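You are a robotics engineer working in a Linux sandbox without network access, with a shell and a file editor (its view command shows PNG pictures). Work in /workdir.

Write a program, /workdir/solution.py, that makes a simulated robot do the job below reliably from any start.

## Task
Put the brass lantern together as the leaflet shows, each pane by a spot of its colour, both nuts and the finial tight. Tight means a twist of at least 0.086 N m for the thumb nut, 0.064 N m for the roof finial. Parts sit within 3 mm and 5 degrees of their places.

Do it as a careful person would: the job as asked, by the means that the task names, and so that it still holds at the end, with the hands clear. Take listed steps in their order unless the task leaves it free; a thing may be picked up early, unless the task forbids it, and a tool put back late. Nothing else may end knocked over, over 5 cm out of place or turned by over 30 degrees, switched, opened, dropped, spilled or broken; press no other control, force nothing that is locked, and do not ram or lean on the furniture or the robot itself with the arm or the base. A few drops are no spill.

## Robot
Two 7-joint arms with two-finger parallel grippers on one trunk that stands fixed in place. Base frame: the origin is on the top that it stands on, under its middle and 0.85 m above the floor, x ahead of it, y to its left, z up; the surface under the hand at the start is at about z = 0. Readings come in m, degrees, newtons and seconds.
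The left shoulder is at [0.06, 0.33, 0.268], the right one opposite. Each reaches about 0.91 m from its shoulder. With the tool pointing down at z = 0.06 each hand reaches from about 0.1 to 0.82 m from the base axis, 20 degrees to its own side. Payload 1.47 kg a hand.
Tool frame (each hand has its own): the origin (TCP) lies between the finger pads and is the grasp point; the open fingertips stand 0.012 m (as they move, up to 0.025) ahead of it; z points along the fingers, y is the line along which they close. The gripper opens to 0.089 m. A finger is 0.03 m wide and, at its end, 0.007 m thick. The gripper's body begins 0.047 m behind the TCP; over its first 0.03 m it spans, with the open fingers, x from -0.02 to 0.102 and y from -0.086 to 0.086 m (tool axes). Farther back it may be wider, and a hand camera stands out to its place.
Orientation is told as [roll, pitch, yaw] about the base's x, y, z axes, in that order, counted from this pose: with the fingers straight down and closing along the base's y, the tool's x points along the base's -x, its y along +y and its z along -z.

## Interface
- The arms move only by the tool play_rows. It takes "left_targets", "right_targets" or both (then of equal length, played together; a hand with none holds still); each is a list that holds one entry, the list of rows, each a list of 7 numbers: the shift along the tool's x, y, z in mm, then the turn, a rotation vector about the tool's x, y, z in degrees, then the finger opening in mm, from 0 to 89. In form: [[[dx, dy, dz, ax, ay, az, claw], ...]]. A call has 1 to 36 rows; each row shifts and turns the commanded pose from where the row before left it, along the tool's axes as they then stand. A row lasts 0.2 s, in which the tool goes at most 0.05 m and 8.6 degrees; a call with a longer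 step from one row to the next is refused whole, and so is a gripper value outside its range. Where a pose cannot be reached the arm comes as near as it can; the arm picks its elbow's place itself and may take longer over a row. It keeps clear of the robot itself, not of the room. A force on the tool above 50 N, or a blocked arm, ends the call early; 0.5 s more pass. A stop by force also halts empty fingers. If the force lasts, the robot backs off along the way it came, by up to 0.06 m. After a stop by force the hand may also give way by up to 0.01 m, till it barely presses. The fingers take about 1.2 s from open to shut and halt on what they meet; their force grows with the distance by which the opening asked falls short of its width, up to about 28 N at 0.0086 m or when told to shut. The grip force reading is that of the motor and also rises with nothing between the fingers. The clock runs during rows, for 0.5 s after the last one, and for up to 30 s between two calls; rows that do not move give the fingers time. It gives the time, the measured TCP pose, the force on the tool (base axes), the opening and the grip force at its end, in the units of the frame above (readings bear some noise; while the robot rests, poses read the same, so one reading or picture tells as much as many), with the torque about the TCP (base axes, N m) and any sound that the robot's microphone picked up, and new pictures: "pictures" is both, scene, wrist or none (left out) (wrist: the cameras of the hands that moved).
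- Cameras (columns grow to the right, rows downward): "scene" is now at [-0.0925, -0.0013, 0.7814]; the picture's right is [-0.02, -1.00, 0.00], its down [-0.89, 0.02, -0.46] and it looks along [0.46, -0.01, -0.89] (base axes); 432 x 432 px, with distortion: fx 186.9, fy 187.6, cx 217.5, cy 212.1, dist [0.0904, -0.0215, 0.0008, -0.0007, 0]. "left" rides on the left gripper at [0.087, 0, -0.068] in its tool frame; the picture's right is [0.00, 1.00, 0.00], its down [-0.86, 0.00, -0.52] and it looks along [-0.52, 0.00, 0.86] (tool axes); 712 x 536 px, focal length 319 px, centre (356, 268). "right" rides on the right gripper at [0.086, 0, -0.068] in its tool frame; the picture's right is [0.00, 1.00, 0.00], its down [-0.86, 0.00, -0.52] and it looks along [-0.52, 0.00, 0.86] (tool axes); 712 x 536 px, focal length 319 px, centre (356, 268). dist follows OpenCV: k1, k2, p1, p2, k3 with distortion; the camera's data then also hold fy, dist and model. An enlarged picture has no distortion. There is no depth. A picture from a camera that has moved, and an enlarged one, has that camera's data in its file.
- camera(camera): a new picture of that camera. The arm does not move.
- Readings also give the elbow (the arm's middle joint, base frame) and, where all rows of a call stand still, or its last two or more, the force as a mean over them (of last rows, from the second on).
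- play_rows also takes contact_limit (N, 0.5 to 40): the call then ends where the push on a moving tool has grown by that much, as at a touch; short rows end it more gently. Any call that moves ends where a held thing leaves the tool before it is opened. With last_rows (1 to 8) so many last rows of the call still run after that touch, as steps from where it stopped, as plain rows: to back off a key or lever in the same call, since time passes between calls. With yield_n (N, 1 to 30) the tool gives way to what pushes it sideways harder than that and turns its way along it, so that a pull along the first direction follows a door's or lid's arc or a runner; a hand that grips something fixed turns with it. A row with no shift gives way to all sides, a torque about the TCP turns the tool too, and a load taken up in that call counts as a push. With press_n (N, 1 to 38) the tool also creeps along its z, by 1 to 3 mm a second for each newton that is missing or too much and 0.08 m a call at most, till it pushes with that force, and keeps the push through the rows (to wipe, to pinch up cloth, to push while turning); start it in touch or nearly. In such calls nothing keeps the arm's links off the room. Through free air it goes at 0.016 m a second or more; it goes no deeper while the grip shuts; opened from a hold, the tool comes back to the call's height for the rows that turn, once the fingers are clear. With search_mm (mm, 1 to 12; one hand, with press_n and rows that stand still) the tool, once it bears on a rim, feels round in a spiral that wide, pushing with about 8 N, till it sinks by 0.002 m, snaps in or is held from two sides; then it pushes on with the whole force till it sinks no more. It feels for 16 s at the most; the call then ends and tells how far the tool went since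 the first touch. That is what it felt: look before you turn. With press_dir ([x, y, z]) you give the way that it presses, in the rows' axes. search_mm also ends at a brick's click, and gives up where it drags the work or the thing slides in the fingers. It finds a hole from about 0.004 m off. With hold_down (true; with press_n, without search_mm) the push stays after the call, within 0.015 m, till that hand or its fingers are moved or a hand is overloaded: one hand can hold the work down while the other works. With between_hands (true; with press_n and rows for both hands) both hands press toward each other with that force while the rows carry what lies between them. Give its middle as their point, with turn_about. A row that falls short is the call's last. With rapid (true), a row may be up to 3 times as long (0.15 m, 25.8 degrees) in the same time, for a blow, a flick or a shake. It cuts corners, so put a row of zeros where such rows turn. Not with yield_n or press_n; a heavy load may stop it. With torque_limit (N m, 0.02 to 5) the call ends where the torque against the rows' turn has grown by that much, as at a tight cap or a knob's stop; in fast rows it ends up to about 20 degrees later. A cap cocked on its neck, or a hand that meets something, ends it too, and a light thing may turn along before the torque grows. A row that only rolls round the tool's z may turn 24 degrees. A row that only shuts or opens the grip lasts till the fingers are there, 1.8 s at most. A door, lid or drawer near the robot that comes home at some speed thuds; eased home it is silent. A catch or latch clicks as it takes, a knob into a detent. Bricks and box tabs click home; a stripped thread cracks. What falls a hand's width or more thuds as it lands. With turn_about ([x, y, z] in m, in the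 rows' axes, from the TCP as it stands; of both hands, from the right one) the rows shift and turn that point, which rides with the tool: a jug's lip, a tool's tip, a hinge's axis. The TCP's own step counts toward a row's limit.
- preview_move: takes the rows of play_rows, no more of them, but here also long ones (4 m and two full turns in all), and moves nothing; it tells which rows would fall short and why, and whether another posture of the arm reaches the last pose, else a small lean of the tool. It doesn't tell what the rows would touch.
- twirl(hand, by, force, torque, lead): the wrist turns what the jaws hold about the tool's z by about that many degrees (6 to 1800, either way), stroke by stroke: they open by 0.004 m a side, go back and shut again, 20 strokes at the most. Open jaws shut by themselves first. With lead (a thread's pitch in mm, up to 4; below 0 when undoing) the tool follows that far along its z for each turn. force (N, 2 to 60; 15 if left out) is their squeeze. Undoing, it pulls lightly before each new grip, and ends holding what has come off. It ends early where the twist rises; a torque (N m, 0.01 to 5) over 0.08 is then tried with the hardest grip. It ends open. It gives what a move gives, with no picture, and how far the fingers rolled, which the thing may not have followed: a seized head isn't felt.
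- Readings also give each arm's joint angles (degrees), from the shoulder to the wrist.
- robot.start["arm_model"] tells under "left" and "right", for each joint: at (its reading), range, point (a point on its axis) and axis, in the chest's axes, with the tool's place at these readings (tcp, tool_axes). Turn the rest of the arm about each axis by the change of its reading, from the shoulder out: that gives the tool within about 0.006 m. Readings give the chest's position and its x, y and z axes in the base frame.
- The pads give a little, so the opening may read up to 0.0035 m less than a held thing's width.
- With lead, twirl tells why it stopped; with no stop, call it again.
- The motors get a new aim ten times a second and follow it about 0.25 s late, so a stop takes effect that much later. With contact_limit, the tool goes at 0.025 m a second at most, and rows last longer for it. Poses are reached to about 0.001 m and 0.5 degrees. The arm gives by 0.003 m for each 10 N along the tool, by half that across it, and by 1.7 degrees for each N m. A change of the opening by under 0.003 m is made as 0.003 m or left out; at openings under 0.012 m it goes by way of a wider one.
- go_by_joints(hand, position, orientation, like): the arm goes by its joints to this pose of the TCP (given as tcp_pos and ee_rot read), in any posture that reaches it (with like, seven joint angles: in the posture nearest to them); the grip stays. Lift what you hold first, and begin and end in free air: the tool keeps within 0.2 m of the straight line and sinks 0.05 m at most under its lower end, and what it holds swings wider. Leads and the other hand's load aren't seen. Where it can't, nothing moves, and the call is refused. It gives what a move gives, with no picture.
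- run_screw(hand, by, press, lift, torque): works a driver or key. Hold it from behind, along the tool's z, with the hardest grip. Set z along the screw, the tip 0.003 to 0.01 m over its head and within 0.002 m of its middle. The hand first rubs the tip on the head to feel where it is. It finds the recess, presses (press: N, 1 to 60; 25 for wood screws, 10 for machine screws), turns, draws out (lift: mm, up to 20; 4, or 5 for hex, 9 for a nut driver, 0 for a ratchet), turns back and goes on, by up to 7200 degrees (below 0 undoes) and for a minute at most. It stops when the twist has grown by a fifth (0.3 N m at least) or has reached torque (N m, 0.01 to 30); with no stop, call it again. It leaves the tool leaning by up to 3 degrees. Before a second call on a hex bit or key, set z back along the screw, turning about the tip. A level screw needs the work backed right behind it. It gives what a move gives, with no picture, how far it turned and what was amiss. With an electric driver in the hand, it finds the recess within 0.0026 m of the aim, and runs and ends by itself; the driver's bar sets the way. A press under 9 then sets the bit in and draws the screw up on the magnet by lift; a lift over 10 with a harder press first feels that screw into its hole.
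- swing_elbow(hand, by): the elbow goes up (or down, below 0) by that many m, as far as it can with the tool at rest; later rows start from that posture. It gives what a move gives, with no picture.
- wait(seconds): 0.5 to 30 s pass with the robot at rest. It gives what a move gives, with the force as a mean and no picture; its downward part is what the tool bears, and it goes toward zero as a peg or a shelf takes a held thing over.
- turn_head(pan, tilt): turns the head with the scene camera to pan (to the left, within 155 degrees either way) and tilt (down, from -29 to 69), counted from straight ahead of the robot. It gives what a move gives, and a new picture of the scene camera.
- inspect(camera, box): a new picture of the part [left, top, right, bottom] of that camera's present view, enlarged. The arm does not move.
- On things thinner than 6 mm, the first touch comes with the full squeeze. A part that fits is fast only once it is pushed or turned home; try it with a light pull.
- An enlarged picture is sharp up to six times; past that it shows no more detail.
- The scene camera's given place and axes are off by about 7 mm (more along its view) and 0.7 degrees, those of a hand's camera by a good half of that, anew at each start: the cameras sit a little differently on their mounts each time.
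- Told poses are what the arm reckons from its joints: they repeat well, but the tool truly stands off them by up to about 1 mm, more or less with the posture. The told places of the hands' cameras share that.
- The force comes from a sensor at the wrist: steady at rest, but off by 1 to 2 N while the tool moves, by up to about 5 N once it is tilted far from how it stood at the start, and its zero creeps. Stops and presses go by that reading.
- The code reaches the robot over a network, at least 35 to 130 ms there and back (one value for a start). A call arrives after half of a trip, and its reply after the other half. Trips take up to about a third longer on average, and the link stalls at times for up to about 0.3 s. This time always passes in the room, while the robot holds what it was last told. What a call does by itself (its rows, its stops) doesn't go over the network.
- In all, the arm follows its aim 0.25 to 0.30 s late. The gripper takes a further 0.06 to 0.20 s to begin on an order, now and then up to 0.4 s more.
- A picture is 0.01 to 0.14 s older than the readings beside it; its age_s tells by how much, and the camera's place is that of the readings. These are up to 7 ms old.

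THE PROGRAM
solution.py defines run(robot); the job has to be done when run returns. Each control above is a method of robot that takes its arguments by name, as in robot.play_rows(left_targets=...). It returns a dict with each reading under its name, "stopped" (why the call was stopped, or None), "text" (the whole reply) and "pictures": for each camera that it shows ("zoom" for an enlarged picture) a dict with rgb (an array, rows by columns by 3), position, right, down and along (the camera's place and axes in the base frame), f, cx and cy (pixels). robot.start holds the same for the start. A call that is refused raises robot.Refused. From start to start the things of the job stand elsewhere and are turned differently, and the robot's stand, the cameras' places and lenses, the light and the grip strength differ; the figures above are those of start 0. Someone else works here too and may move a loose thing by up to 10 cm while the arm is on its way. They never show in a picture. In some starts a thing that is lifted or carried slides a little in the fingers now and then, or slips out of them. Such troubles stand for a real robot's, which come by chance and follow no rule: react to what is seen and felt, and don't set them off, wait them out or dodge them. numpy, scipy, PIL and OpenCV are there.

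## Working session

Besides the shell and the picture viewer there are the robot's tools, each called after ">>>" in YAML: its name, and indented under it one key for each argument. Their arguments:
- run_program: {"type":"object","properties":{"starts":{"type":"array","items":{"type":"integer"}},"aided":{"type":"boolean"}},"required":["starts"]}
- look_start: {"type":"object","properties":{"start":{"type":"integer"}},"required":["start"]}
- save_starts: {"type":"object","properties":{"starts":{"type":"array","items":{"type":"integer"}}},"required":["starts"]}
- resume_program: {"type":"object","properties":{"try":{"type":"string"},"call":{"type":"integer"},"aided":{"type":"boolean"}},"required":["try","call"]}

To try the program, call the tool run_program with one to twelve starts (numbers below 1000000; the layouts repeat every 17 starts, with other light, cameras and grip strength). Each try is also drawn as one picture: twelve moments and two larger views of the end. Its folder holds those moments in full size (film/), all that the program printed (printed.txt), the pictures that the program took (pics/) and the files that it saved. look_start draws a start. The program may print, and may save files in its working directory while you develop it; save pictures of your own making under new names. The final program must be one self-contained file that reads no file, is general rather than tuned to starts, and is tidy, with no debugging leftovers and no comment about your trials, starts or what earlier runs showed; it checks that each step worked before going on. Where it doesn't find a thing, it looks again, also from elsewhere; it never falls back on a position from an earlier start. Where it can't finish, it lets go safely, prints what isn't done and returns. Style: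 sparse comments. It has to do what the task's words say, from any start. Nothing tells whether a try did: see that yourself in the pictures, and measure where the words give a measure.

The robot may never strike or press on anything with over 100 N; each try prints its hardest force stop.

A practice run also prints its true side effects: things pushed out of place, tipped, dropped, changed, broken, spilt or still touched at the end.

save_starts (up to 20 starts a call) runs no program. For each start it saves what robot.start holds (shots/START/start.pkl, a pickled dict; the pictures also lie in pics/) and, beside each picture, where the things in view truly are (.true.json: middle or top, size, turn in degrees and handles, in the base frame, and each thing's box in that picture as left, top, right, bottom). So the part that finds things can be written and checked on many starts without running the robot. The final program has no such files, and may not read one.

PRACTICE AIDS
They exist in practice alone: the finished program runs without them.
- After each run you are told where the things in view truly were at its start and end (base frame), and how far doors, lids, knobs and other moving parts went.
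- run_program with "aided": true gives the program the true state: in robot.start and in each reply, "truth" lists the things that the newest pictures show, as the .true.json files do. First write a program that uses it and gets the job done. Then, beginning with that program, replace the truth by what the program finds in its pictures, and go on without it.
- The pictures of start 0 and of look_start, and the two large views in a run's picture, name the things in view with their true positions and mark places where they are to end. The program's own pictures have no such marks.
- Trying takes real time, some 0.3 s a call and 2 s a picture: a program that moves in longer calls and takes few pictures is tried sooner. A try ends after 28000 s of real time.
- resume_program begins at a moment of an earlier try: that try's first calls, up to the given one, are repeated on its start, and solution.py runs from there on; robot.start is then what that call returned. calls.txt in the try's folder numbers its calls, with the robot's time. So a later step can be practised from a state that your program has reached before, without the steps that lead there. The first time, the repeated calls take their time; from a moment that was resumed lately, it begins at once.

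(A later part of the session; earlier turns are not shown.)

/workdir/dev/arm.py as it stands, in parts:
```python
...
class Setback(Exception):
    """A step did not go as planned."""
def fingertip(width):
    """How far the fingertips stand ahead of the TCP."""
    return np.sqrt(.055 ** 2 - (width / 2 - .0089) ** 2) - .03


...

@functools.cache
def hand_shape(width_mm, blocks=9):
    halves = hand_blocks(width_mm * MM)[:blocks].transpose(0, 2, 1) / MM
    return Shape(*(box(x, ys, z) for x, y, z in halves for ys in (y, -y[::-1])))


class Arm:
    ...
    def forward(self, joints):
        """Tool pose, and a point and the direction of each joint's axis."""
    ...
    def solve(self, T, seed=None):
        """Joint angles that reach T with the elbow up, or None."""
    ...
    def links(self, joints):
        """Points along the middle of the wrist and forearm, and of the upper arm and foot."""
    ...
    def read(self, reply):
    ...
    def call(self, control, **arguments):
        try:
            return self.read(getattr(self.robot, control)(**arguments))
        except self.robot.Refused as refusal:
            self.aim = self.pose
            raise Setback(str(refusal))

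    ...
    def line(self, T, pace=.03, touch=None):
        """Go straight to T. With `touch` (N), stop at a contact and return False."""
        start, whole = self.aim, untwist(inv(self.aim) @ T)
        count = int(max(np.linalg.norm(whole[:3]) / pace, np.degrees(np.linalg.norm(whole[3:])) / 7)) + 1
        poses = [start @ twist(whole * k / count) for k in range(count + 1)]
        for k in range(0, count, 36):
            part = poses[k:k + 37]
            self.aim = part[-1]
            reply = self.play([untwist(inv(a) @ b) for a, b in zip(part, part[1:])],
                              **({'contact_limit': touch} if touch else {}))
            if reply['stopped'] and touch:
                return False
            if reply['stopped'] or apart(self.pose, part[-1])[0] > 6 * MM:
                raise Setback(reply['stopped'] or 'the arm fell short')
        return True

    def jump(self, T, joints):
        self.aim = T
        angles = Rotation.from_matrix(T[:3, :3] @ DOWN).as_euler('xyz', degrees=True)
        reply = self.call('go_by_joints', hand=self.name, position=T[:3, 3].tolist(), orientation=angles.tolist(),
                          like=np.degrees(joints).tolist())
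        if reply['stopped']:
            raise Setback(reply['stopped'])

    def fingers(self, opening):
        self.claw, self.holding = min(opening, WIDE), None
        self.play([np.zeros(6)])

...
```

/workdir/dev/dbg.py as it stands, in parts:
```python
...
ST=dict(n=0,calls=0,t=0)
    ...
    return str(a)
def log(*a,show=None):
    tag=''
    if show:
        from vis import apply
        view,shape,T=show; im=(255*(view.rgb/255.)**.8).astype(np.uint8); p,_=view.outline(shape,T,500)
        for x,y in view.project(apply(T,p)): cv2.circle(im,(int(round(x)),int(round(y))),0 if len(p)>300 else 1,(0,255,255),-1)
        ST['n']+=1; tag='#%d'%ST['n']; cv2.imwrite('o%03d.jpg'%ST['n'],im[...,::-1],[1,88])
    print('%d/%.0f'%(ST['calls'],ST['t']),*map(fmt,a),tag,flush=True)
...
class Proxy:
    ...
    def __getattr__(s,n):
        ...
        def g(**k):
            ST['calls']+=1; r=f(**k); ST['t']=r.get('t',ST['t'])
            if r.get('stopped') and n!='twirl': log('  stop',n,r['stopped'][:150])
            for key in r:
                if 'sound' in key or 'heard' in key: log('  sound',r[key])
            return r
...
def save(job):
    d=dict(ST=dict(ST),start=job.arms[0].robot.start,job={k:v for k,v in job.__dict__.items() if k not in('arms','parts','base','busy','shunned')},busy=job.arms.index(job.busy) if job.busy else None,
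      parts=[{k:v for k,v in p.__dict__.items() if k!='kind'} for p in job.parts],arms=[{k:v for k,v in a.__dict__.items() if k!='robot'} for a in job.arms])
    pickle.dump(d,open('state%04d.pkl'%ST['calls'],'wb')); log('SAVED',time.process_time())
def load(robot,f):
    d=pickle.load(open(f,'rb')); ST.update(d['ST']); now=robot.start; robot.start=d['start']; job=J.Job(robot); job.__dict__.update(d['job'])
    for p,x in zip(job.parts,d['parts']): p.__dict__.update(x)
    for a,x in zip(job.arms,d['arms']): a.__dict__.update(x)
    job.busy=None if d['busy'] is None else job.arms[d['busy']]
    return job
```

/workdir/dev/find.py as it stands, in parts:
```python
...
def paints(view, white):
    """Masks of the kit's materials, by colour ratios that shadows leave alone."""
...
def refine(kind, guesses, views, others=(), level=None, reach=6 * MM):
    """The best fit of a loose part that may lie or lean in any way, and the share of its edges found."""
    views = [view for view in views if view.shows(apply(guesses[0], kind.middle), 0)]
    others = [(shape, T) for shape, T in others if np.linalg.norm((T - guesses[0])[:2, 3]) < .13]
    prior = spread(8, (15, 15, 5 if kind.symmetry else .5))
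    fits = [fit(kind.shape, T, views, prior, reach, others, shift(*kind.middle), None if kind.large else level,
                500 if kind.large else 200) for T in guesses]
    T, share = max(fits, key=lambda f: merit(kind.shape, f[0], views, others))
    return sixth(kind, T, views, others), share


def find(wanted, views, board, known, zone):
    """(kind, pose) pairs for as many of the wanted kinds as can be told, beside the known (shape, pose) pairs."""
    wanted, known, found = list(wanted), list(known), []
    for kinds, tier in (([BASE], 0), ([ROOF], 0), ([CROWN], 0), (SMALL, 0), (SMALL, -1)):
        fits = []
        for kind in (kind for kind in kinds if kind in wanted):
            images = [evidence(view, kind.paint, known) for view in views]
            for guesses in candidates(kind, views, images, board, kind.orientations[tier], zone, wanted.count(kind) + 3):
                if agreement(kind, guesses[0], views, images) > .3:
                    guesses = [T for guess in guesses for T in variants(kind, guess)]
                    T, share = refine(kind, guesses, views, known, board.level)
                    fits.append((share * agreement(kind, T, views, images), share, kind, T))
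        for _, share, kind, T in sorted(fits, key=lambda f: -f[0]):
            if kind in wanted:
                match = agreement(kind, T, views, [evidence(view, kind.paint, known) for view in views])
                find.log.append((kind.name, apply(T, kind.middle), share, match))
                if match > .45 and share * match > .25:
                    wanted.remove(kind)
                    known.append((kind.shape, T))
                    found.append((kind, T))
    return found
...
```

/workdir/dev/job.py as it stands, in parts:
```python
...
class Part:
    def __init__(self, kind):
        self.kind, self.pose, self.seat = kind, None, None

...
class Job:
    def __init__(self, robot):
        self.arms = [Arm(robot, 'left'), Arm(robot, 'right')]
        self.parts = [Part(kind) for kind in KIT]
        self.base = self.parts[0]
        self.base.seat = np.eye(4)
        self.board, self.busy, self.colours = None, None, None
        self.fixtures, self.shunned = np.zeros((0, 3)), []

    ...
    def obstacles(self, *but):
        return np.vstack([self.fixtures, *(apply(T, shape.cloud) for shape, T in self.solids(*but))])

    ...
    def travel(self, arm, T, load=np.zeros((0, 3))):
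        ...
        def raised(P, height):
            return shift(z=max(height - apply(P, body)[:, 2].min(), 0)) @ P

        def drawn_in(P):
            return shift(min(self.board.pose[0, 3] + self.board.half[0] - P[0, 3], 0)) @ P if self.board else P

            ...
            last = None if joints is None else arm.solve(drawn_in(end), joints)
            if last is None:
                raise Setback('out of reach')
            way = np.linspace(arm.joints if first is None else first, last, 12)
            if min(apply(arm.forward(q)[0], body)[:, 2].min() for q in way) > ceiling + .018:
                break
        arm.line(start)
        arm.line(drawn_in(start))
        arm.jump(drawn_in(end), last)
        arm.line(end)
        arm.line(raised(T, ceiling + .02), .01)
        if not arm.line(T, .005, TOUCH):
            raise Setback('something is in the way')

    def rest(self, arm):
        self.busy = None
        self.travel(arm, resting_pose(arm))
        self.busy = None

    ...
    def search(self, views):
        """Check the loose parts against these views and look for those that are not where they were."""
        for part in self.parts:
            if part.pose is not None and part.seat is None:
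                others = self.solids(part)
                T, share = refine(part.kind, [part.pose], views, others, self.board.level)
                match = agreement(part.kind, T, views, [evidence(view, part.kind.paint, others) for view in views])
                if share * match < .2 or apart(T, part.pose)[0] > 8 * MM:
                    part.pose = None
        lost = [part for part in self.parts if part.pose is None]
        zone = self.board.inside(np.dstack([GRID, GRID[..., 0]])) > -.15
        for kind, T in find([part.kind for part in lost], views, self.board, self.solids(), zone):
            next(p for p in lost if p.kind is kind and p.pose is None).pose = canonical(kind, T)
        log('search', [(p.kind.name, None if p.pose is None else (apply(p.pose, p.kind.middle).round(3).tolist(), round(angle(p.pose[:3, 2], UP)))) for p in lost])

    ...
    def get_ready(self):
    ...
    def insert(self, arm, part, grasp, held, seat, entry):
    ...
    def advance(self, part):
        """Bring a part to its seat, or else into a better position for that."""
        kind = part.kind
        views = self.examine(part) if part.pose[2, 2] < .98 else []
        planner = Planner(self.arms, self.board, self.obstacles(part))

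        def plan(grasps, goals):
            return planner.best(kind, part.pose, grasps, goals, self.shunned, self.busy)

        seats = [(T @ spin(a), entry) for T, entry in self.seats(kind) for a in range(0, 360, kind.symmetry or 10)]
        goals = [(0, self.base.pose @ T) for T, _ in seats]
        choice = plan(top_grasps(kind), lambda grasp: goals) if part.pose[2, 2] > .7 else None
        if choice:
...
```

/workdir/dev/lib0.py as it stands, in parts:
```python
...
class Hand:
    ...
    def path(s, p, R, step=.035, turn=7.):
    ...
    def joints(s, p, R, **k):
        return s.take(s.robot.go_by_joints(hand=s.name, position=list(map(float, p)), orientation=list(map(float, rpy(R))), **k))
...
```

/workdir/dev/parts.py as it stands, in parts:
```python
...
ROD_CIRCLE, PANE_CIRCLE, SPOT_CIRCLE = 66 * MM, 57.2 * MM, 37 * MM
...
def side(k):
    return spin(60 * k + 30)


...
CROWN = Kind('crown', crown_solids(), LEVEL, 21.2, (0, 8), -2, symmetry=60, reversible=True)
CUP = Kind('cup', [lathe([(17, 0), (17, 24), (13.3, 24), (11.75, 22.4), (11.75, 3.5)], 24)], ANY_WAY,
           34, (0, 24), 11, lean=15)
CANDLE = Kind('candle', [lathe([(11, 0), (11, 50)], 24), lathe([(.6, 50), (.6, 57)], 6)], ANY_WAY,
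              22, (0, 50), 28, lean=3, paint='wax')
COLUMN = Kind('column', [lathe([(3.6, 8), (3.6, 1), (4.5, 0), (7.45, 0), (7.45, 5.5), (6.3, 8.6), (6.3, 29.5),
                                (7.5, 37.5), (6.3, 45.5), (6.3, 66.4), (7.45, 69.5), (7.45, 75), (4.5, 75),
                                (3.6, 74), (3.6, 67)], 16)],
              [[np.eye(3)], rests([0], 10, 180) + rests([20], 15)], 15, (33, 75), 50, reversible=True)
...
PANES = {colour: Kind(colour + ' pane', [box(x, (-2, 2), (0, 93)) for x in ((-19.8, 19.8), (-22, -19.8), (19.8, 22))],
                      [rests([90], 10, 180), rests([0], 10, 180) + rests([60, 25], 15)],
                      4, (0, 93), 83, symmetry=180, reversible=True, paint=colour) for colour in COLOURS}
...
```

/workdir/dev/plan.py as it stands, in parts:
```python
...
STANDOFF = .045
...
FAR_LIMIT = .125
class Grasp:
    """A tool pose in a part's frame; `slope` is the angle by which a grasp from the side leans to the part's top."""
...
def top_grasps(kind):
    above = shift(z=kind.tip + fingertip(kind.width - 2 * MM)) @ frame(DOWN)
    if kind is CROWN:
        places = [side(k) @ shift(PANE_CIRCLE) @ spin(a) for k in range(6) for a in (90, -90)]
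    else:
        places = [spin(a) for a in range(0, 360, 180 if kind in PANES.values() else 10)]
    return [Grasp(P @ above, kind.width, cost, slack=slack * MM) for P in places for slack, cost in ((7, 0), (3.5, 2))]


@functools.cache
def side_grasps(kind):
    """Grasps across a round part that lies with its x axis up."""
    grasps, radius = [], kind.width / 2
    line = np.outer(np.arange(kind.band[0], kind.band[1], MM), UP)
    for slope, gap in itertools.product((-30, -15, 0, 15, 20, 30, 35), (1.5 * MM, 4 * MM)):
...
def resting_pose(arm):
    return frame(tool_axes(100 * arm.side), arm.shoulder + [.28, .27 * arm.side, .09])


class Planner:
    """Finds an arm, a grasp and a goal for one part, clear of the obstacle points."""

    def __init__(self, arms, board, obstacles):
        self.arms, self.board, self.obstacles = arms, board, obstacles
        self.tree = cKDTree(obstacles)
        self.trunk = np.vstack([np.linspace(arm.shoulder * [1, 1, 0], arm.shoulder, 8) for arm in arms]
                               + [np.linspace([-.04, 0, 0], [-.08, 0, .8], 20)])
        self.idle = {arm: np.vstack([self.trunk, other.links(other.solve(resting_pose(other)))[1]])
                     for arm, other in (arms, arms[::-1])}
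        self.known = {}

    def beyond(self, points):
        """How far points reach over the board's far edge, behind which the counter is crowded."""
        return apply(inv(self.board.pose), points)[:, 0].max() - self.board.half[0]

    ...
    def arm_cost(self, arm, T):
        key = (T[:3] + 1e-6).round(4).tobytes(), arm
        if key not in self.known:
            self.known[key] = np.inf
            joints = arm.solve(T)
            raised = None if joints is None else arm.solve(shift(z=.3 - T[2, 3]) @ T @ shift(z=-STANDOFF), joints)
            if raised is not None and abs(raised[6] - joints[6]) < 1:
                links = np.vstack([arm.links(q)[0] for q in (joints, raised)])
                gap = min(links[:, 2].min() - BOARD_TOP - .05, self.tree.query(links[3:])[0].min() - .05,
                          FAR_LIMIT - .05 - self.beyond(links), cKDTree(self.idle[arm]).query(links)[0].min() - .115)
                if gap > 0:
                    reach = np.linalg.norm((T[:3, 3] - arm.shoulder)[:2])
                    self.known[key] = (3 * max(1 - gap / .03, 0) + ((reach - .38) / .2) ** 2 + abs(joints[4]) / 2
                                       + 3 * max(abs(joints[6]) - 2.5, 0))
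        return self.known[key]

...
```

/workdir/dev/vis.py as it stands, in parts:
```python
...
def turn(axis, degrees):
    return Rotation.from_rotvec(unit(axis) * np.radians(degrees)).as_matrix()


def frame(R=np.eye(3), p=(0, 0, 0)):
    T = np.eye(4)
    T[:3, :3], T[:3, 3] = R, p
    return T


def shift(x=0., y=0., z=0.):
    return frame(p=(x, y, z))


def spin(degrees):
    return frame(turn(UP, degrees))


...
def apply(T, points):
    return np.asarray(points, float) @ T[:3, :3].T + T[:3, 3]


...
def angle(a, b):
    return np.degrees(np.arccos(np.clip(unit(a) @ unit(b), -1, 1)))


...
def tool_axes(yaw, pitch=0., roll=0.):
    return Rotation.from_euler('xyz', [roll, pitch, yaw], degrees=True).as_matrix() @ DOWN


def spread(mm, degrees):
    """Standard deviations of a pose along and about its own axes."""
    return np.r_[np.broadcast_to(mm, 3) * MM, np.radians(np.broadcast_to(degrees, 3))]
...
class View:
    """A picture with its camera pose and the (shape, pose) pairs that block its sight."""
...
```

>>> run_program:
  starts: [0]

```text
start 0: the program ran to its end; ended at 186 s after 160 calls; force stops 0; side effects: none; picture: runs/011_start0/film.png
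truly, at the start (base frame, m): lantern base middle [0.292, 0.015, 0.075], turned -90.0 degrees; candle cup middle [0.212, 0.14, 0.024], turned -90.0 degrees; short candle middle [0.362, 0.338, 0.037], turned 38.0 degrees; lantern column middle [0.207, 0.345, 0.05], turned -90.0 degrees; lantern column middle [0.207, 0.3, 0.05], turned -90.0 degrees; lantern column middle [0.207, 0.255, 0.05], turned -90.0 degrees; lantern column middle [0.257, 0.345, 0.05], turned -90.0 degrees; lantern column middle [0.257, 0.3, 0.05], turned -90.0 degrees; lantern column middle [0.257, 0.255, 0.05], turned -90.0 degrees; slotted crown middle [0.332, 0.19, 0.024], turned -90.0 degrees; red pane middle [0.198, -0.195, 0.059], turned -90.0 degrees; green pane middle [0.238, -0.12, 0.059], turned -90.0 degrees; blue pane middle [0.278, -0.195, 0.059], turned -90.0 degrees; red pane middle [0.278, -0.12, 0.059], turned -90.0 degrees; green pane middle [0.238, -0.195, 0.059], turned -90.0 degrees; blue pane middle [0.198, -0.12, 0.059], turned -90.0 degrees
truly, at the end (base frame, m): lantern base middle [0.292, 0.015, 0.075], turned -90.0 degrees; candle cup middle [0.292, 0.014, 0.04], turned -93.0 degrees; short candle middle [0.292, 0.013, 0.057], turned 12.0 degrees; lantern column middle [0.207, 0.345, 0.05], turned -90.0 degrees; lantern column middle [0.207, 0.3, 0.05], turned -90.0 degrees; lantern column middle [0.207, 0.255, 0.05], turned -90.0 degrees; lantern column middle [0.257, 0.345, 0.05], turned -90.0 degrees; lantern column middle [0.257, 0.3, 0.05], turned -90.0 degrees; lantern column middle [0.257, 0.255, 0.05], turned -90.0 degrees; slotted crown middle [0.332, 0.19, 0.024], turned -90.0 degrees; red pane middle [0.198, -0.195, 0.059], turned -90.0 degrees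; green pane middle [0.238, -0.12, 0.059], turned -90.0 degrees; blue pane middle [0.278, -0.195, 0.059], turned -90.0 degrees; red pane middle [0.278, -0.12, 0.059], turned -90.0 degrees; green pane middle [0.238, -0.195, 0.059], turned -90.0 degrees; blue pane middle [0.198, -0.12, 0.059], turned -90.0 degrees
0.14, 0.025], 2)) ('finial', ([0.145, -0.239, 0.017], 91)) ('nut', ([0.399, 0.008, 0.027], 94)) ('candle', ([0.361, 0.338, 0.041], 1)) ('red pane', ([0.276, -0.123, 0.06], 5)) ('green pane', None) ('blue pane', ([0.276, -0.194, 0.058], 5)) ('column', ([0.206, 0.345, 0.049], 0)) ('column', ([0.255, 0.347, 0.049], 3)) ('column', ([0.257, 0.255, 0.05], 0)) ('column', ([0.256, 0.3, 0.049], 1)) ('column', ([0.207, 0.255, 0.05], 0)) ('nut', ([0.366, -0.154, 0.025], 87))] 
108/107 board [0.2918 0.0150] [0.1203 0.3670] [blue red green blue red green] 
108/107 SAVED 9.802 
108/107 plan seat cup left -162.6 -159.9 
116/125 sight cup [0.2117 0.1407 0.0245] d [-0.0002 0.0010 -0.0004] tilt 0.875 0.7594 0.9749 #1
119/130 grip cup 0.0314 [-0.4 -1.0 -1.4 -0.1 -0.2 -0.1] [-0.5000 -0.3000 -0.1000] 
127/142 hold cup [-0.1 -0.6 1.8 0.1 0.2 0.1] 0.532 0.0314 [-0.1000 -0.2000 -0.7000] #2
128/142 lantern base [0.2921 0.0157 0.0123] d [0.4 -0.3 0.1 -0.0 0.0 0.1] 0.5722 #3
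130/144 above [0.1 -0.2 0.3 -0.0 0.1 0.2] 
131/146   stop play_rows stopped in row 5 (left hand): the force on the tool changed by as much as was asked; the commanded pose now lies on the row's line, as far along as th 
131/146 lowered False [-0.1 -0.1 0.4 -0.0 0.1 0.2] [-0.1000 -0.4000 0.0000] 
134/148 seated cup -0.0003654 [-0.9 -0.1 0.4 -0.3 -0.2 0.2] 0.6507 #4
134/148 SAVED 11.64 
134/148 plan seat candle left 115.9 90.25 
142/161 sight candle [0.3618 0.3393 0.0403] d [0.0003 0.0010 -0.0009] tilt 0.9171 0.7105 0.8121 #5
145/166 grip candle 0.0218 [-0.0 0.3 -0.6 0.0 0.0 -0.2] [-0.3000 -0.1000 -0.4000] 
153/178 hold candle [-0.7 0.3 1.4 -0.3 0.1 -0.0] 0.4837 0.0218 [-0.2000 -0.5000 -0.3000] #6
154/178 lantern base [0.2920 0.0158 0.0125] d [0.0 0.1 0.1 0.0 -0.0 -0.0] 0.6712 #7
156/180 above [0.1 0.2 0.0 0.0 0.2 -0.1] 
157/183   stop play_rows stopped in row 10 (left hand): the force on the tool changed by as much as was asked; the commanded pose now lies on the row's line, as far along as t 
157/183 lowered False [0.3 -0.1 1.0 0.0 0.2 -0.1] [-0.4000 -0.1000 0.4000] 
160/186 seated candle -0.001013 [-2.2 1.7 0.5 -0.0 0.0 0.0] 0.7463 #8
160/186 SAVED 13.65 
Traceback (most recent call last):
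  File "solution.py", line 8, in run
    job.fit_one(k); save(job)
    ~~~~~~~~~~~^^^
  File "/workdir/dev/job.py", line 355, in fit_one
    self.advance(part)
    ~~~~~~~~~~~~^^^^^^
  File "/workdir/dev/job.py", line 347, in advance
    raise Setback(f'no way to take the {kind.name}')
arm.Setback: no way to take the column
```

```bash
cat /workdir/runs/011_start0/printed.txt | cut -c1-260 | head -120
```

```text
74/70 calib right [-1.4 4.3 -7.3 0.0 -0.1 -0.0] [0.2917 0.0149 0.0120] [0.68 0.72 0.62 0.65] 1.819 
108/107 calib left [-2.0 -2.8 -1.4 0.2 -0.0 0.0] [0.2918 0.0154 0.0122] [0.67 0.66 0.63 0.69] 0.7775 
108/107 search [('roof', ([0.38, -0.321, 0.048], 8)) ('crown', ([0.331, 0.19, 0.025], 3)) ('red pane', ([0.198, -0.197, 0.061], 2)) ('green pane', ([0.238, -0.122, 0.062], 5)) ('blue pane', ([0.197, -0.122, 0.057], 4)) ('column', ([0.206, 0.3, 0.05], 1)) ('cup
108/107 board [0.2918 0.0150] [0.1203 0.3670] [blue red green blue red green] 
108/107 SAVED 9.802 
108/107 plan seat cup left -162.6 -159.9 
116/125 sight cup [0.2117 0.1407 0.0245] d [-0.0002 0.0010 -0.0004] tilt 0.875 0.7594 0.9749 #1
119/130 grip cup 0.0314 [-0.4 -1.0 -1.4 -0.1 -0.2 -0.1] [-0.5000 -0.3000 -0.1000] 
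127/142 hold cup [-0.1 -0.6 1.8 0.1 0.2 0.1] 0.532 0.0314 [-0.1000 -0.2000 -0.7000] #2
128/142 lantern base [0.2921 0.0157 0.0123] d [0.4 -0.3 0.1 -0.0 0.0 0.1] 0.5722 #3
130/144 above [0.1 -0.2 0.3 -0.0 0.1 0.2] 
131/146   stop play_rows stopped in row 5 (left hand): the force on the tool changed by as much as was asked; the commanded pose now lies on the row's line, as far along as th 
131/146 lowered False [-0.1 -0.1 0.4 -0.0 0.1 0.2] [-0.1000 -0.4000 0.0000] 
134/148 seated cup -0.0003654 [-0.9 -0.1 0.4 -0.3 -0.2 0.2] 0.6507 #4
134/148 SAVED 11.64 
134/148 plan seat candle left 115.9 90.25 
142/161 sight candle [0.3618 0.3393 0.0403] d [0.0003 0.0010 -0.0009] tilt 0.9171 0.7105 0.8121 #5
145/166 grip candle 0.0218 [-0.0 0.3 -0.6 0.0 0.0 -0.2] [-0.3000 -0.1000 -0.4000] 
153/178 hold candle [-0.7 0.3 1.4 -0.3 0.1 -0.0] 0.4837 0.0218 [-0.2000 -0.5000 -0.3000] #6
154/178 lantern base [0.2920 0.0158 0.0125] d [0.0 0.1 0.1 0.0 -0.0 -0.0] 0.6712 #7
156/180 above [0.1 0.2 0.0 0.0 0.2 -0.1] 
157/183   stop play_rows stopped in row 10 (left hand): the force on the tool changed by as much as was asked; the commanded pose now lies on the row's line, as far along as t 
157/183 lowered False [0.3 -0.1 1.0 0.0 0.2 -0.1] [-0.4000 -0.1000 0.4000] 
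160/186 seated candle -0.001013 [-2.2 1.7 0.5 -0.0 0.0 0.0] 0.7463 #8
160/186 SAVED 13.65 
Traceback (most recent call last):
  File "solution.py", line 8, in run
    job.fit_one(k); save(job)
    ~~~~~~~~~~~^^^
  File "/workdir/dev/job.py", line 355, in fit_one
    self.advance(part)
    ~~~~~~~~~~~~^^^^^^
  File "/workdir/dev/job.py", line 347, in advance
    raise Setback(f'no way to take the {kind.name}')
arm.Setback: no way to take the column
```

```bash
cd /workdir && cat > solution.py <<'E'
import sys; sys.path.insert(0,'/workdir/dev')
from dbg import *
from job import *
def run(robot):
    job=J.Job(Proxy(robot)); L,R=job.arms
    for a in job.arms: job.rest(a)
    def free(a,T):
        ang=Rotation.from_matrix(T[:3,:3]@DOWN).as_euler('xyz',degrees=True); a.aim=T
        a.call('go_by_joints',hand=a.name,position=T[:3,3].tolist(),orientation=ang.tolist())
    def show(a,tag):
        _,pts,_=a.forward(a.joints); print(tag,a.pose[:3,3],np.degrees(a.joints).round(0),'wrist',pts[5].round(3),'d %.3f'%np.linalg.norm(pts[5]-a.shoulder))
    R.fingers(.03); L.fingers(.03)
    for r in (.17,.148,.125,.11):
        for mode in ('line','free'):
            try:
                T=frame(tool_axes(-60),(.06+r,-.34,.26))
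                if mode=='line': P=frame(tool_axes(-60),(.3,-.34,.26)); R.jump(P,R.solve(P)); R.line(T)
                else: free(R,T)
                show(R,f'{mode} r{r} high')
                for z in (.15,.07):
                    T[2,3]=z; R.line(T.copy(),.01); show(R,f'   z{z}')
            except Setback as e: print(mode,r,'FAIL',str(e)[:250]); show(R,'   at')
            try: R.line(shift(z=.26-R.aim[2,3])@R.aim); R.line(frame(tool_axes(-60),(.3,-.34,.26)))
            except Setback as e: print('back',str(e)[:200])
    P=resting_pose(R); R.jump(P,R.solve(P))
    for x,y,yaw in ((.15,-.24,0),(.13,-.24,0),(.115,-.24,0),(.145,-.37,-10)):
        try:
            P=frame(tool_axes(yaw+130),(x+.05,y,.23)); L.jump(P,L.solve(P)); show(L,f'L {x} {y}')
            L.line(frame(tool_axes(yaw+130),(x,y,.23)),.01); show(L,'  in')
            print('  ',robot.preview_move(left_targets=[[[0,0,40,0,0,0,30]]*5])['text'][:300])
        except Exception as e: print('FAIL',str(e)[:250]); show(L,'   at')
E
```

```text
(no output)
```

>>> run_program:
  starts: [0]

```text
start 0: the program ran to its end; ended at 73 s after 56 calls; force stops 0; side effects: none; picture: runs/012_start0/film.png
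truly, at the start (base frame, m): lantern base middle [0.292, 0.015, 0.075], turned -90.0 degrees; candle cup middle [0.212, 0.14, 0.024], turned -90.0 degrees; short candle middle [0.362, 0.338, 0.037], turned 38.0 degrees; lantern column middle [0.207, 0.345, 0.05], turned -90.0 degrees; lantern column middle [0.207, 0.3, 0.05], turned -90.0 degrees; lantern column middle [0.207, 0.255, 0.05], turned -90.0 degrees; lantern column middle [0.257, 0.345, 0.05], turned -90.0 degrees; lantern column middle [0.257, 0.3, 0.05], turned -90.0 degrees; lantern column middle [0.257, 0.255, 0.05], turned -90.0 degrees; slotted crown middle [0.332, 0.19, 0.024], turned -90.0 degrees; red pane middle [0.198, -0.195, 0.059], turned -90.0 degrees; green pane middle [0.238, -0.12, 0.059], turned -90.0 degrees; blue pane middle [0.278, -0.195, 0.059], turned -90.0 degrees; red pane middle [0.278, -0.12, 0.059], turned -90.0 degrees; green pane middle [0.238, -0.195, 0.059], turned -90.0 degrees; blue pane middle [0.198, -0.12, 0.059], turned -90.0 degrees
truly, at the end (base frame, m): lantern base middle [0.292, 0.015, 0.075], turned -90.0 degrees; candle cup middle [0.212, 0.14, 0.024], turned -90.0 degrees; short candle middle [0.362, 0.338, 0.037], turned 38.0 degrees; lantern column middle [0.207, 0.3, 0.05], turned -90.0 degrees; lantern column middle [0.207, 0.255, 0.05], turned -90.0 degrees; lantern column middle [0.257, 0.345, 0.05], turned -90.0 degrees; lantern column middle [0.257, 0.3, 0.05], turned -90.0 degrees; lantern column middle [0.257, 0.255, 0.05], turned -90.0 degrees; slotted crown middle [0.332, 0.19, 0.024], turned -90.0 degrees; red pane middle [0.198, -0.195, 0.059], turned -90.0 degrees; green pane middle [0.238, -0.12, 0.059], turned -90.0 degrees;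 blue pane middle [0.278, -0.195, 0.059], turned -90.0 degrees; red pane middle [0.278, -0.12, 0.059], turned -90.0 degrees; green pane middle [0.238, -0.195, 0.059], turned -90.0 degrees; blue pane middle [0.198, -0.12, 0.059], turned -90.0 degrees; lantern roof middle [0.38, -0.323, 0.047], turned 13.0 degrees
AIL the arm fell short
   at [ 0.2302 -0.3398  0.2595] [ 53. -81. -28. 154. -28. 104. -79.] wrist [ 0.173 -0.39   0.507] d 0.270
line r0.148 high [ 0.208  -0.3396  0.2594] [  -2.  -73.   -1.  159.   -1.   94. -122.] wrist [ 0.132 -0.337  0.506] d 0.249
   z0.15 [ 0.2084 -0.34    0.1493] [  -2.  -79.   -2.  178.   -2.   81. -122.] wrist [ 0.133 -0.337  0.397] d 0.148
line 0.148 FAIL the arm fell short
   at [ 0.2085 -0.3395  0.088 ] [  44. -116.  -66.  181.  -66.  116.  -75.] wrist [ 0.156 -0.394  0.335] d 0.133
free r0.148 high [ 0.2078 -0.34    0.2597] [ 55. -87. -25. 156. -27. 108. -76.] wrist [ 0.152 -0.393  0.506] d 0.263
free 0.148 FAIL the arm fell short
   at [ 0.2079 -0.34    0.2596] [ 55. -87. -25. 156. -27. 108. -76.] wrist [ 0.153 -0.393  0.506] d 0.263
line r0.125 high [ 0.1852 -0.3396  0.2599] [  -1.  -79.   -1.  160.   -1.   99. -122.] wrist [ 0.108 -0.337  0.507] d 0.243
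line 0.125 FAIL the arm fell short
   at [ 0.1848 -0.3396  0.221 ] [  68. -103.  -28.  162.  -31.  119.  -61.] wrist [ 0.146 -0.405  0.468] d 0.230
free r0.125 high [ 0.1852 -0.3397  0.2595] [ 58. -92. -22. 157. -25. 113. -71.] wrist [ 0.133 -0.396  0.506] d 0.258
free 0.125 FAIL the arm fell short
   at [ 0.1854 -0.3397  0.2595] [ 58. -92. -22. 157. -25. 113. -71.] wrist [ 0.134 -0.397  0.506] d 0.258
line r0.11 high [ 0.1696 -0.3401  0.2594] [ -18.  -84.    5.  160.    5.  103. -136.] wrist [ 0.095 -0.319  0.506] d 0.241
line 0.11 FAIL the arm fell short
   at [ 0.1699 -0.3401  0.2597] [ -18.  -83.    5.  160.    5.  103. -136.] wrist [ 0.097 -0.32   0.507] d 0.241
free r0.11 high [ 0.1697 -0.3396  0.2598] [ -18.  -84.    6.  160.    6.  103. -137.] wrist [ 0.096 -0.318  0.506] d 0.241
free 0.11 FAIL the arm fell short
   at [ 0.1699 -0.3396  0.26  ] [ -19.  -83.    6.  160.    6.  103. -137.] wrist [ 0.097 -0.318  0.507] d 0.242
FAIL it found no way there; nothing moved
   at [0.3401 0.5994 0.3581] [ -41.  -17.   -2.  113.   -1.   84. -123.] wrist [0.285 0.547 0.605] d 0.459
FAIL it found no way there; nothing moved
   at [0.3401 0.5994 0.3581] [ -41.  -17.   -2.  113.   -1.   84. -123.] wrist [0.285 0.547 0.605] d 0.459
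FAIL it found no way there; nothing moved
   at [0.3401 0.5994 0.3581] [ -41.  -17.   -2.  113.   -1.   84. -123.] wrist [0.285 0.547 0.605] d 0.459
FAIL loop of ufunc does not support argument 0 of type NoneType which has no callable degrees method
   at [0.3401 0.5994 0.3581] [ -41.  -17.   -2.  113.   -1.   84. -123.] wrist [0.285 0.547 0.605] d 0.459
```

```bash
cat /workdir/runs/012_start0/printed.txt | cut -c1-330 | head -24
```

```text
line r0.17 high [ 0.2298 -0.3405  0.2596] [  -1.  -67.   -2.  157.   -2.   90. -122.] wrist [ 0.153 -0.339  0.506] d 0.256
   z0.15 [ 0.2294 -0.34    0.1497] [  -1.  -70.   -2.  176.   -2.   74. -121.] wrist [ 0.153 -0.339  0.396] d 0.159
   z0.07 [ 0.2294 -0.3396  0.0696] [ 38. -88. -66. 181. -66.  88. -82.] wrist [ 0.17  -0.387  0.317] d 0.133
free r0.17 high [ 0.2301 -0.3398  0.2595] [ 53. -81. -28. 155. -28. 104. -79.] wrist [ 0.172 -0.389  0.506] d 0.269
free 0.17 FAIL the arm fell short
   at [ 0.2302 -0.3398  0.2595] [ 53. -81. -28. 154. -28. 104. -79.] wrist [ 0.173 -0.39   0.507] d 0.270
line r0.148 high [ 0.208  -0.3396  0.2594] [  -2.  -73.   -1.  159.   -1.   94. -122.] wrist [ 0.132 -0.337  0.506] d 0.249
   z0.15 [ 0.2084 -0.34    0.1493] [  -2.  -79.   -2.  178.   -2.   81. -122.] wrist [ 0.133 -0.337  0.397] d 0.148
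line 0.148 FAIL the arm fell short
   at [ 0.2085 -0.3395  0.088 ] [  44. -116.  -66.  181.  -66.  116.  -75.] wrist [ 0.156 -0.394  0.335] d 0.133
free r0.148 high [ 0.2078 -0.34    0.2597] [ 55. -87. -25. 156. -27. 108. -76.] wrist [ 0.152 -0.393  0.506] d 0.263
free 0.148 FAIL the arm fell short
   at [ 0.2079 -0.34    0.2596] [ 55. -87. -25. 156. -27. 108. -76.] wrist [ 0.153 -0.393  0.506] d 0.263
line r0.125 high [ 0.1852 -0.3396  0.2599] [  -1.  -79.   -1.  160.   -1.   99. -122.] wrist [ 0.108 -0.337  0.507] d 0.243
line 0.125 FAIL the arm fell short
   at [ 0.1848 -0.3396  0.221 ] [  68. -103.  -28.  162.  -31.  119.  -61.] wrist [ 0.146 -0.405  0.468] d 0.230
free r0.125 high [ 0.1852 -0.3397  0.2595] [ 58. -92. -22. 157. -25. 113. -71.] wrist [ 0.133 -0.396  0.506] d 0.258
free 0.125 FAIL the arm fell short
   at [ 0.1854 -0.3397  0.2595] [ 58. -92. -22. 157. -25. 113. -71.] wrist [ 0.134 -0.397  0.506] d 0.258
line r0.11 high [ 0.1696 -0.3401  0.2594] [ -18.  -84.    5.  160.    5.  103. -136.] wrist [ 0.095 -0.319  0.506] d 0.241
line 0.11 FAIL the arm fell short
   at [ 0.1699 -0.3401  0.2597] [ -18.  -83.    5.  160.    5.  103. -136.] wrist [ 0.097 -0.32   0.507] d 0.241
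free r0.11 high [ 0.1697 -0.3396  0.2598] [ -18.  -84.    6.  160.    6.  103. -137.] wrist [ 0.096 -0.318  0.506] d 0.241
free 0.11 FAIL the arm fell short
```

```bash
cd /workdir/dev
python - <<'E'
s=open('plan.py').read()
a=s.index("    above = shift(z=kind.tip"); b=s.index("@functools.cache\ndef side_grasps")
s=s[:a]+'''    if kind is CROWN:
        places = [side(k) @ shift(PANE_CIRCLE) @ spin(a) for k in range(6) for a in (90, -90)]
    else:
        places = [spin(a) for a in range(0, 360, 180 if kind in PANES.values() else 10)]
    tilts = (0, 15, -15, 25, -25) if kind in (COLUMN, CANDLE, CUP) else (0,)
    back = shift(z=-fingertip(kind.width - 2 * MM))
    return [Grasp(P @ shift(z=kind.tip) @ frame(turn([0, 1, 0], tilt) @ DOWN) @ back, kind.width,
                  cost + abs(tilt) / 10, slack=slack * MM)
            for P in places for tilt in tilts for slack, cost in ((7, 0), (3.5, 2))]


'''+s[b:]
s=s.replace("""    def __init__(self, arms, board, obstacles):
        self.arms, self.board, self.obstacles = arms, board, obstacles""","""    def __init__(self, arms, board, obstacles, hang=0.):
        self.arms, self.board, self.obstacles = arms, board, obstacles
        self.height = obstacles[:, 2].max() + .05 + hang""")
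s=s.replace("arm.solve(shift(z=.3 - T[2, 3]) @ T @ shift(z=-STANDOFF), joints)","arm.solve(shift(z=max(self.height - T[2, 3], 0)) @ T, joints)")
s=s.replace("""                          FAR_LIMIT - .05 - self.beyond(links), cKDTree(self.idle[arm]).query(links)[0].min() - .115)""","""                          FAR_LIMIT - .05 - self.beyond(links), self.idle[arm].query(links)[0].min() - .105)""")
s=s.replace("self.idle = {arm: np.vstack([self.trunk, other.links(other.solve(resting_pose(other)))[1]])","self.idle = {arm: cKDTree(np.vstack([self.trunk, other.links(other.solve(resting_pose(other)))[1]]))")
s=s.replace("+ 3 * max(abs(joints[6]) - 2.5, 0))","+ 3 * max(abs(joints[6]) - 2.5, 0) + 8 * max(joints[3] - 2.85, 0)\n                                       + 3 * max(.6 - raised[3], 0))")
open('plan.py','w').write(s)
s=open('job.py').read()
s=s.replace("""        arm.jump(drawn_in(end), last)
""","""        legs = int(np.abs(way[-1] - way[0])[[0, 2, 3]].max() / 1.1) + 1
        for between in np.linspace(way[0], last, legs + 1)[1:-1]:
            arm.jump(arm.forward(between)[0], between)
        arm.jump(drawn_in(end), last)
""")
s=s.replace("planner = Planner(self.arms, self.board, self.obstacles(part))","planner = Planner(self.arms, self.board, self.obstacles(part), kind.tip)")
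s=s.replace("        lost = [part for part in self.parts if part.pose is None]\n","        lost = [part for part in self.parts if part.pose is None]\n        log('views', views=views)\n")
s=s.replace("(apply(p.pose, p.kind.middle).round(3).tolist(), round(angle(p.pose[:3, 2], UP)))) for p in lost])","(apply(p.pose, p.kind.middle).round(3).tolist(), round(angle(p.pose[:3, 2], UP)))) for p in lost if len(lost) < 9 or p.pose is None or p.pose[2, 2] < .995])")
open('job.py','w').write(s)
s=open('arm.py').read()
s=s.replace("raise Setback(reply['stopped'] or 'the arm fell short')","log('short', {k: v for k, v in reply.items() if not k.startswith(('left_', 'right_', 'chest', 'head', 'text', 'pict'))})\n                raise Setback(reply['stopped'] or 'the arm fell short')")
open('arm.py','w').write(s)
s=open('find.py').read()
s=s.replace("""    prior = spread(8, (15, 15, 5 if kind.symmetry else .5))
    fits = [fit(kind.shape, T, views, prior, reach, others, shift(*kind.middle), None if kind.large else level,
                500 if kind.large else 200) for T in guesses]
""","""    fits = []
    for T in guesses:
        tilt = 1.5 if T[2, 2] > .998 and not kind.large else 15
        fits.append(fit(kind.shape, T, views, spread(8, (tilt, tilt, 5 if kind.symmetry else .5)), reach, others,
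                        shift(*kind.middle), None if kind.large else level, 500 if kind.large else 200))
""")
open('find.py','w').write(s)
s=open('dbg.py').read()
s=s.replace("def log(*a,show=None):\n    tag=''","def log(*a,show=None,views=None):\n    tag=''\n    if views: return pickle.dump([dict(rgb=v.rgb,told=v.told,pose=v.pose,f=v.f,centre=v.centre,white=v.white,hand=v.hand) for v in views],open('views%04d.pkl'%ST['calls'],'wb'))")
s=s.replace("r['stopped'][:150]","r['stopped'][:150].replace('the force on the tool changed by as much as was asked; the commanded pose now lies on the row','TOUCH|').split('|')[0]")
s=s.replace("KINDS=","""_view=J.Arm.view
def view(self,box):
    v=_view(self,box); v.white=self.white; v.hand=(round(self.width*1000),self.pose); return v
J.Arm.view=view
def load_views(f):
    out=[]
    for d in pickle.load(open(f,'rb')):
        T=d['told']; v=J.View(dict(rgb=d['rgb'],right=T[:3,0],down=T[:3,1],along=T[:3,2],position=T[:3,3],f=d['f'],cx=d['centre'][0]+.5,cy=d['centre'][1]+.5),blockers=[(J.hand_shape(d['hand'][0],6),d['hand'][1])])
        v.pose=d['pose']; v.masks=J.paints(v,d['white']); out.append(v)
    return out
KINDS=""")
open('dbg.py','w').write(s)
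E
cat > ../solution.py <<'E'
import sys; sys.path.insert(0,'/workdir/dev')
from dbg import *
def run(robot):
    job=J.Job(Proxy(robot))
    try:
        job.get_ready(); save(job)
    except Exception: print(traceback.format_exc())
    print('\n'.join(['.'*70]*22))
E
```

```text
(no output)
```

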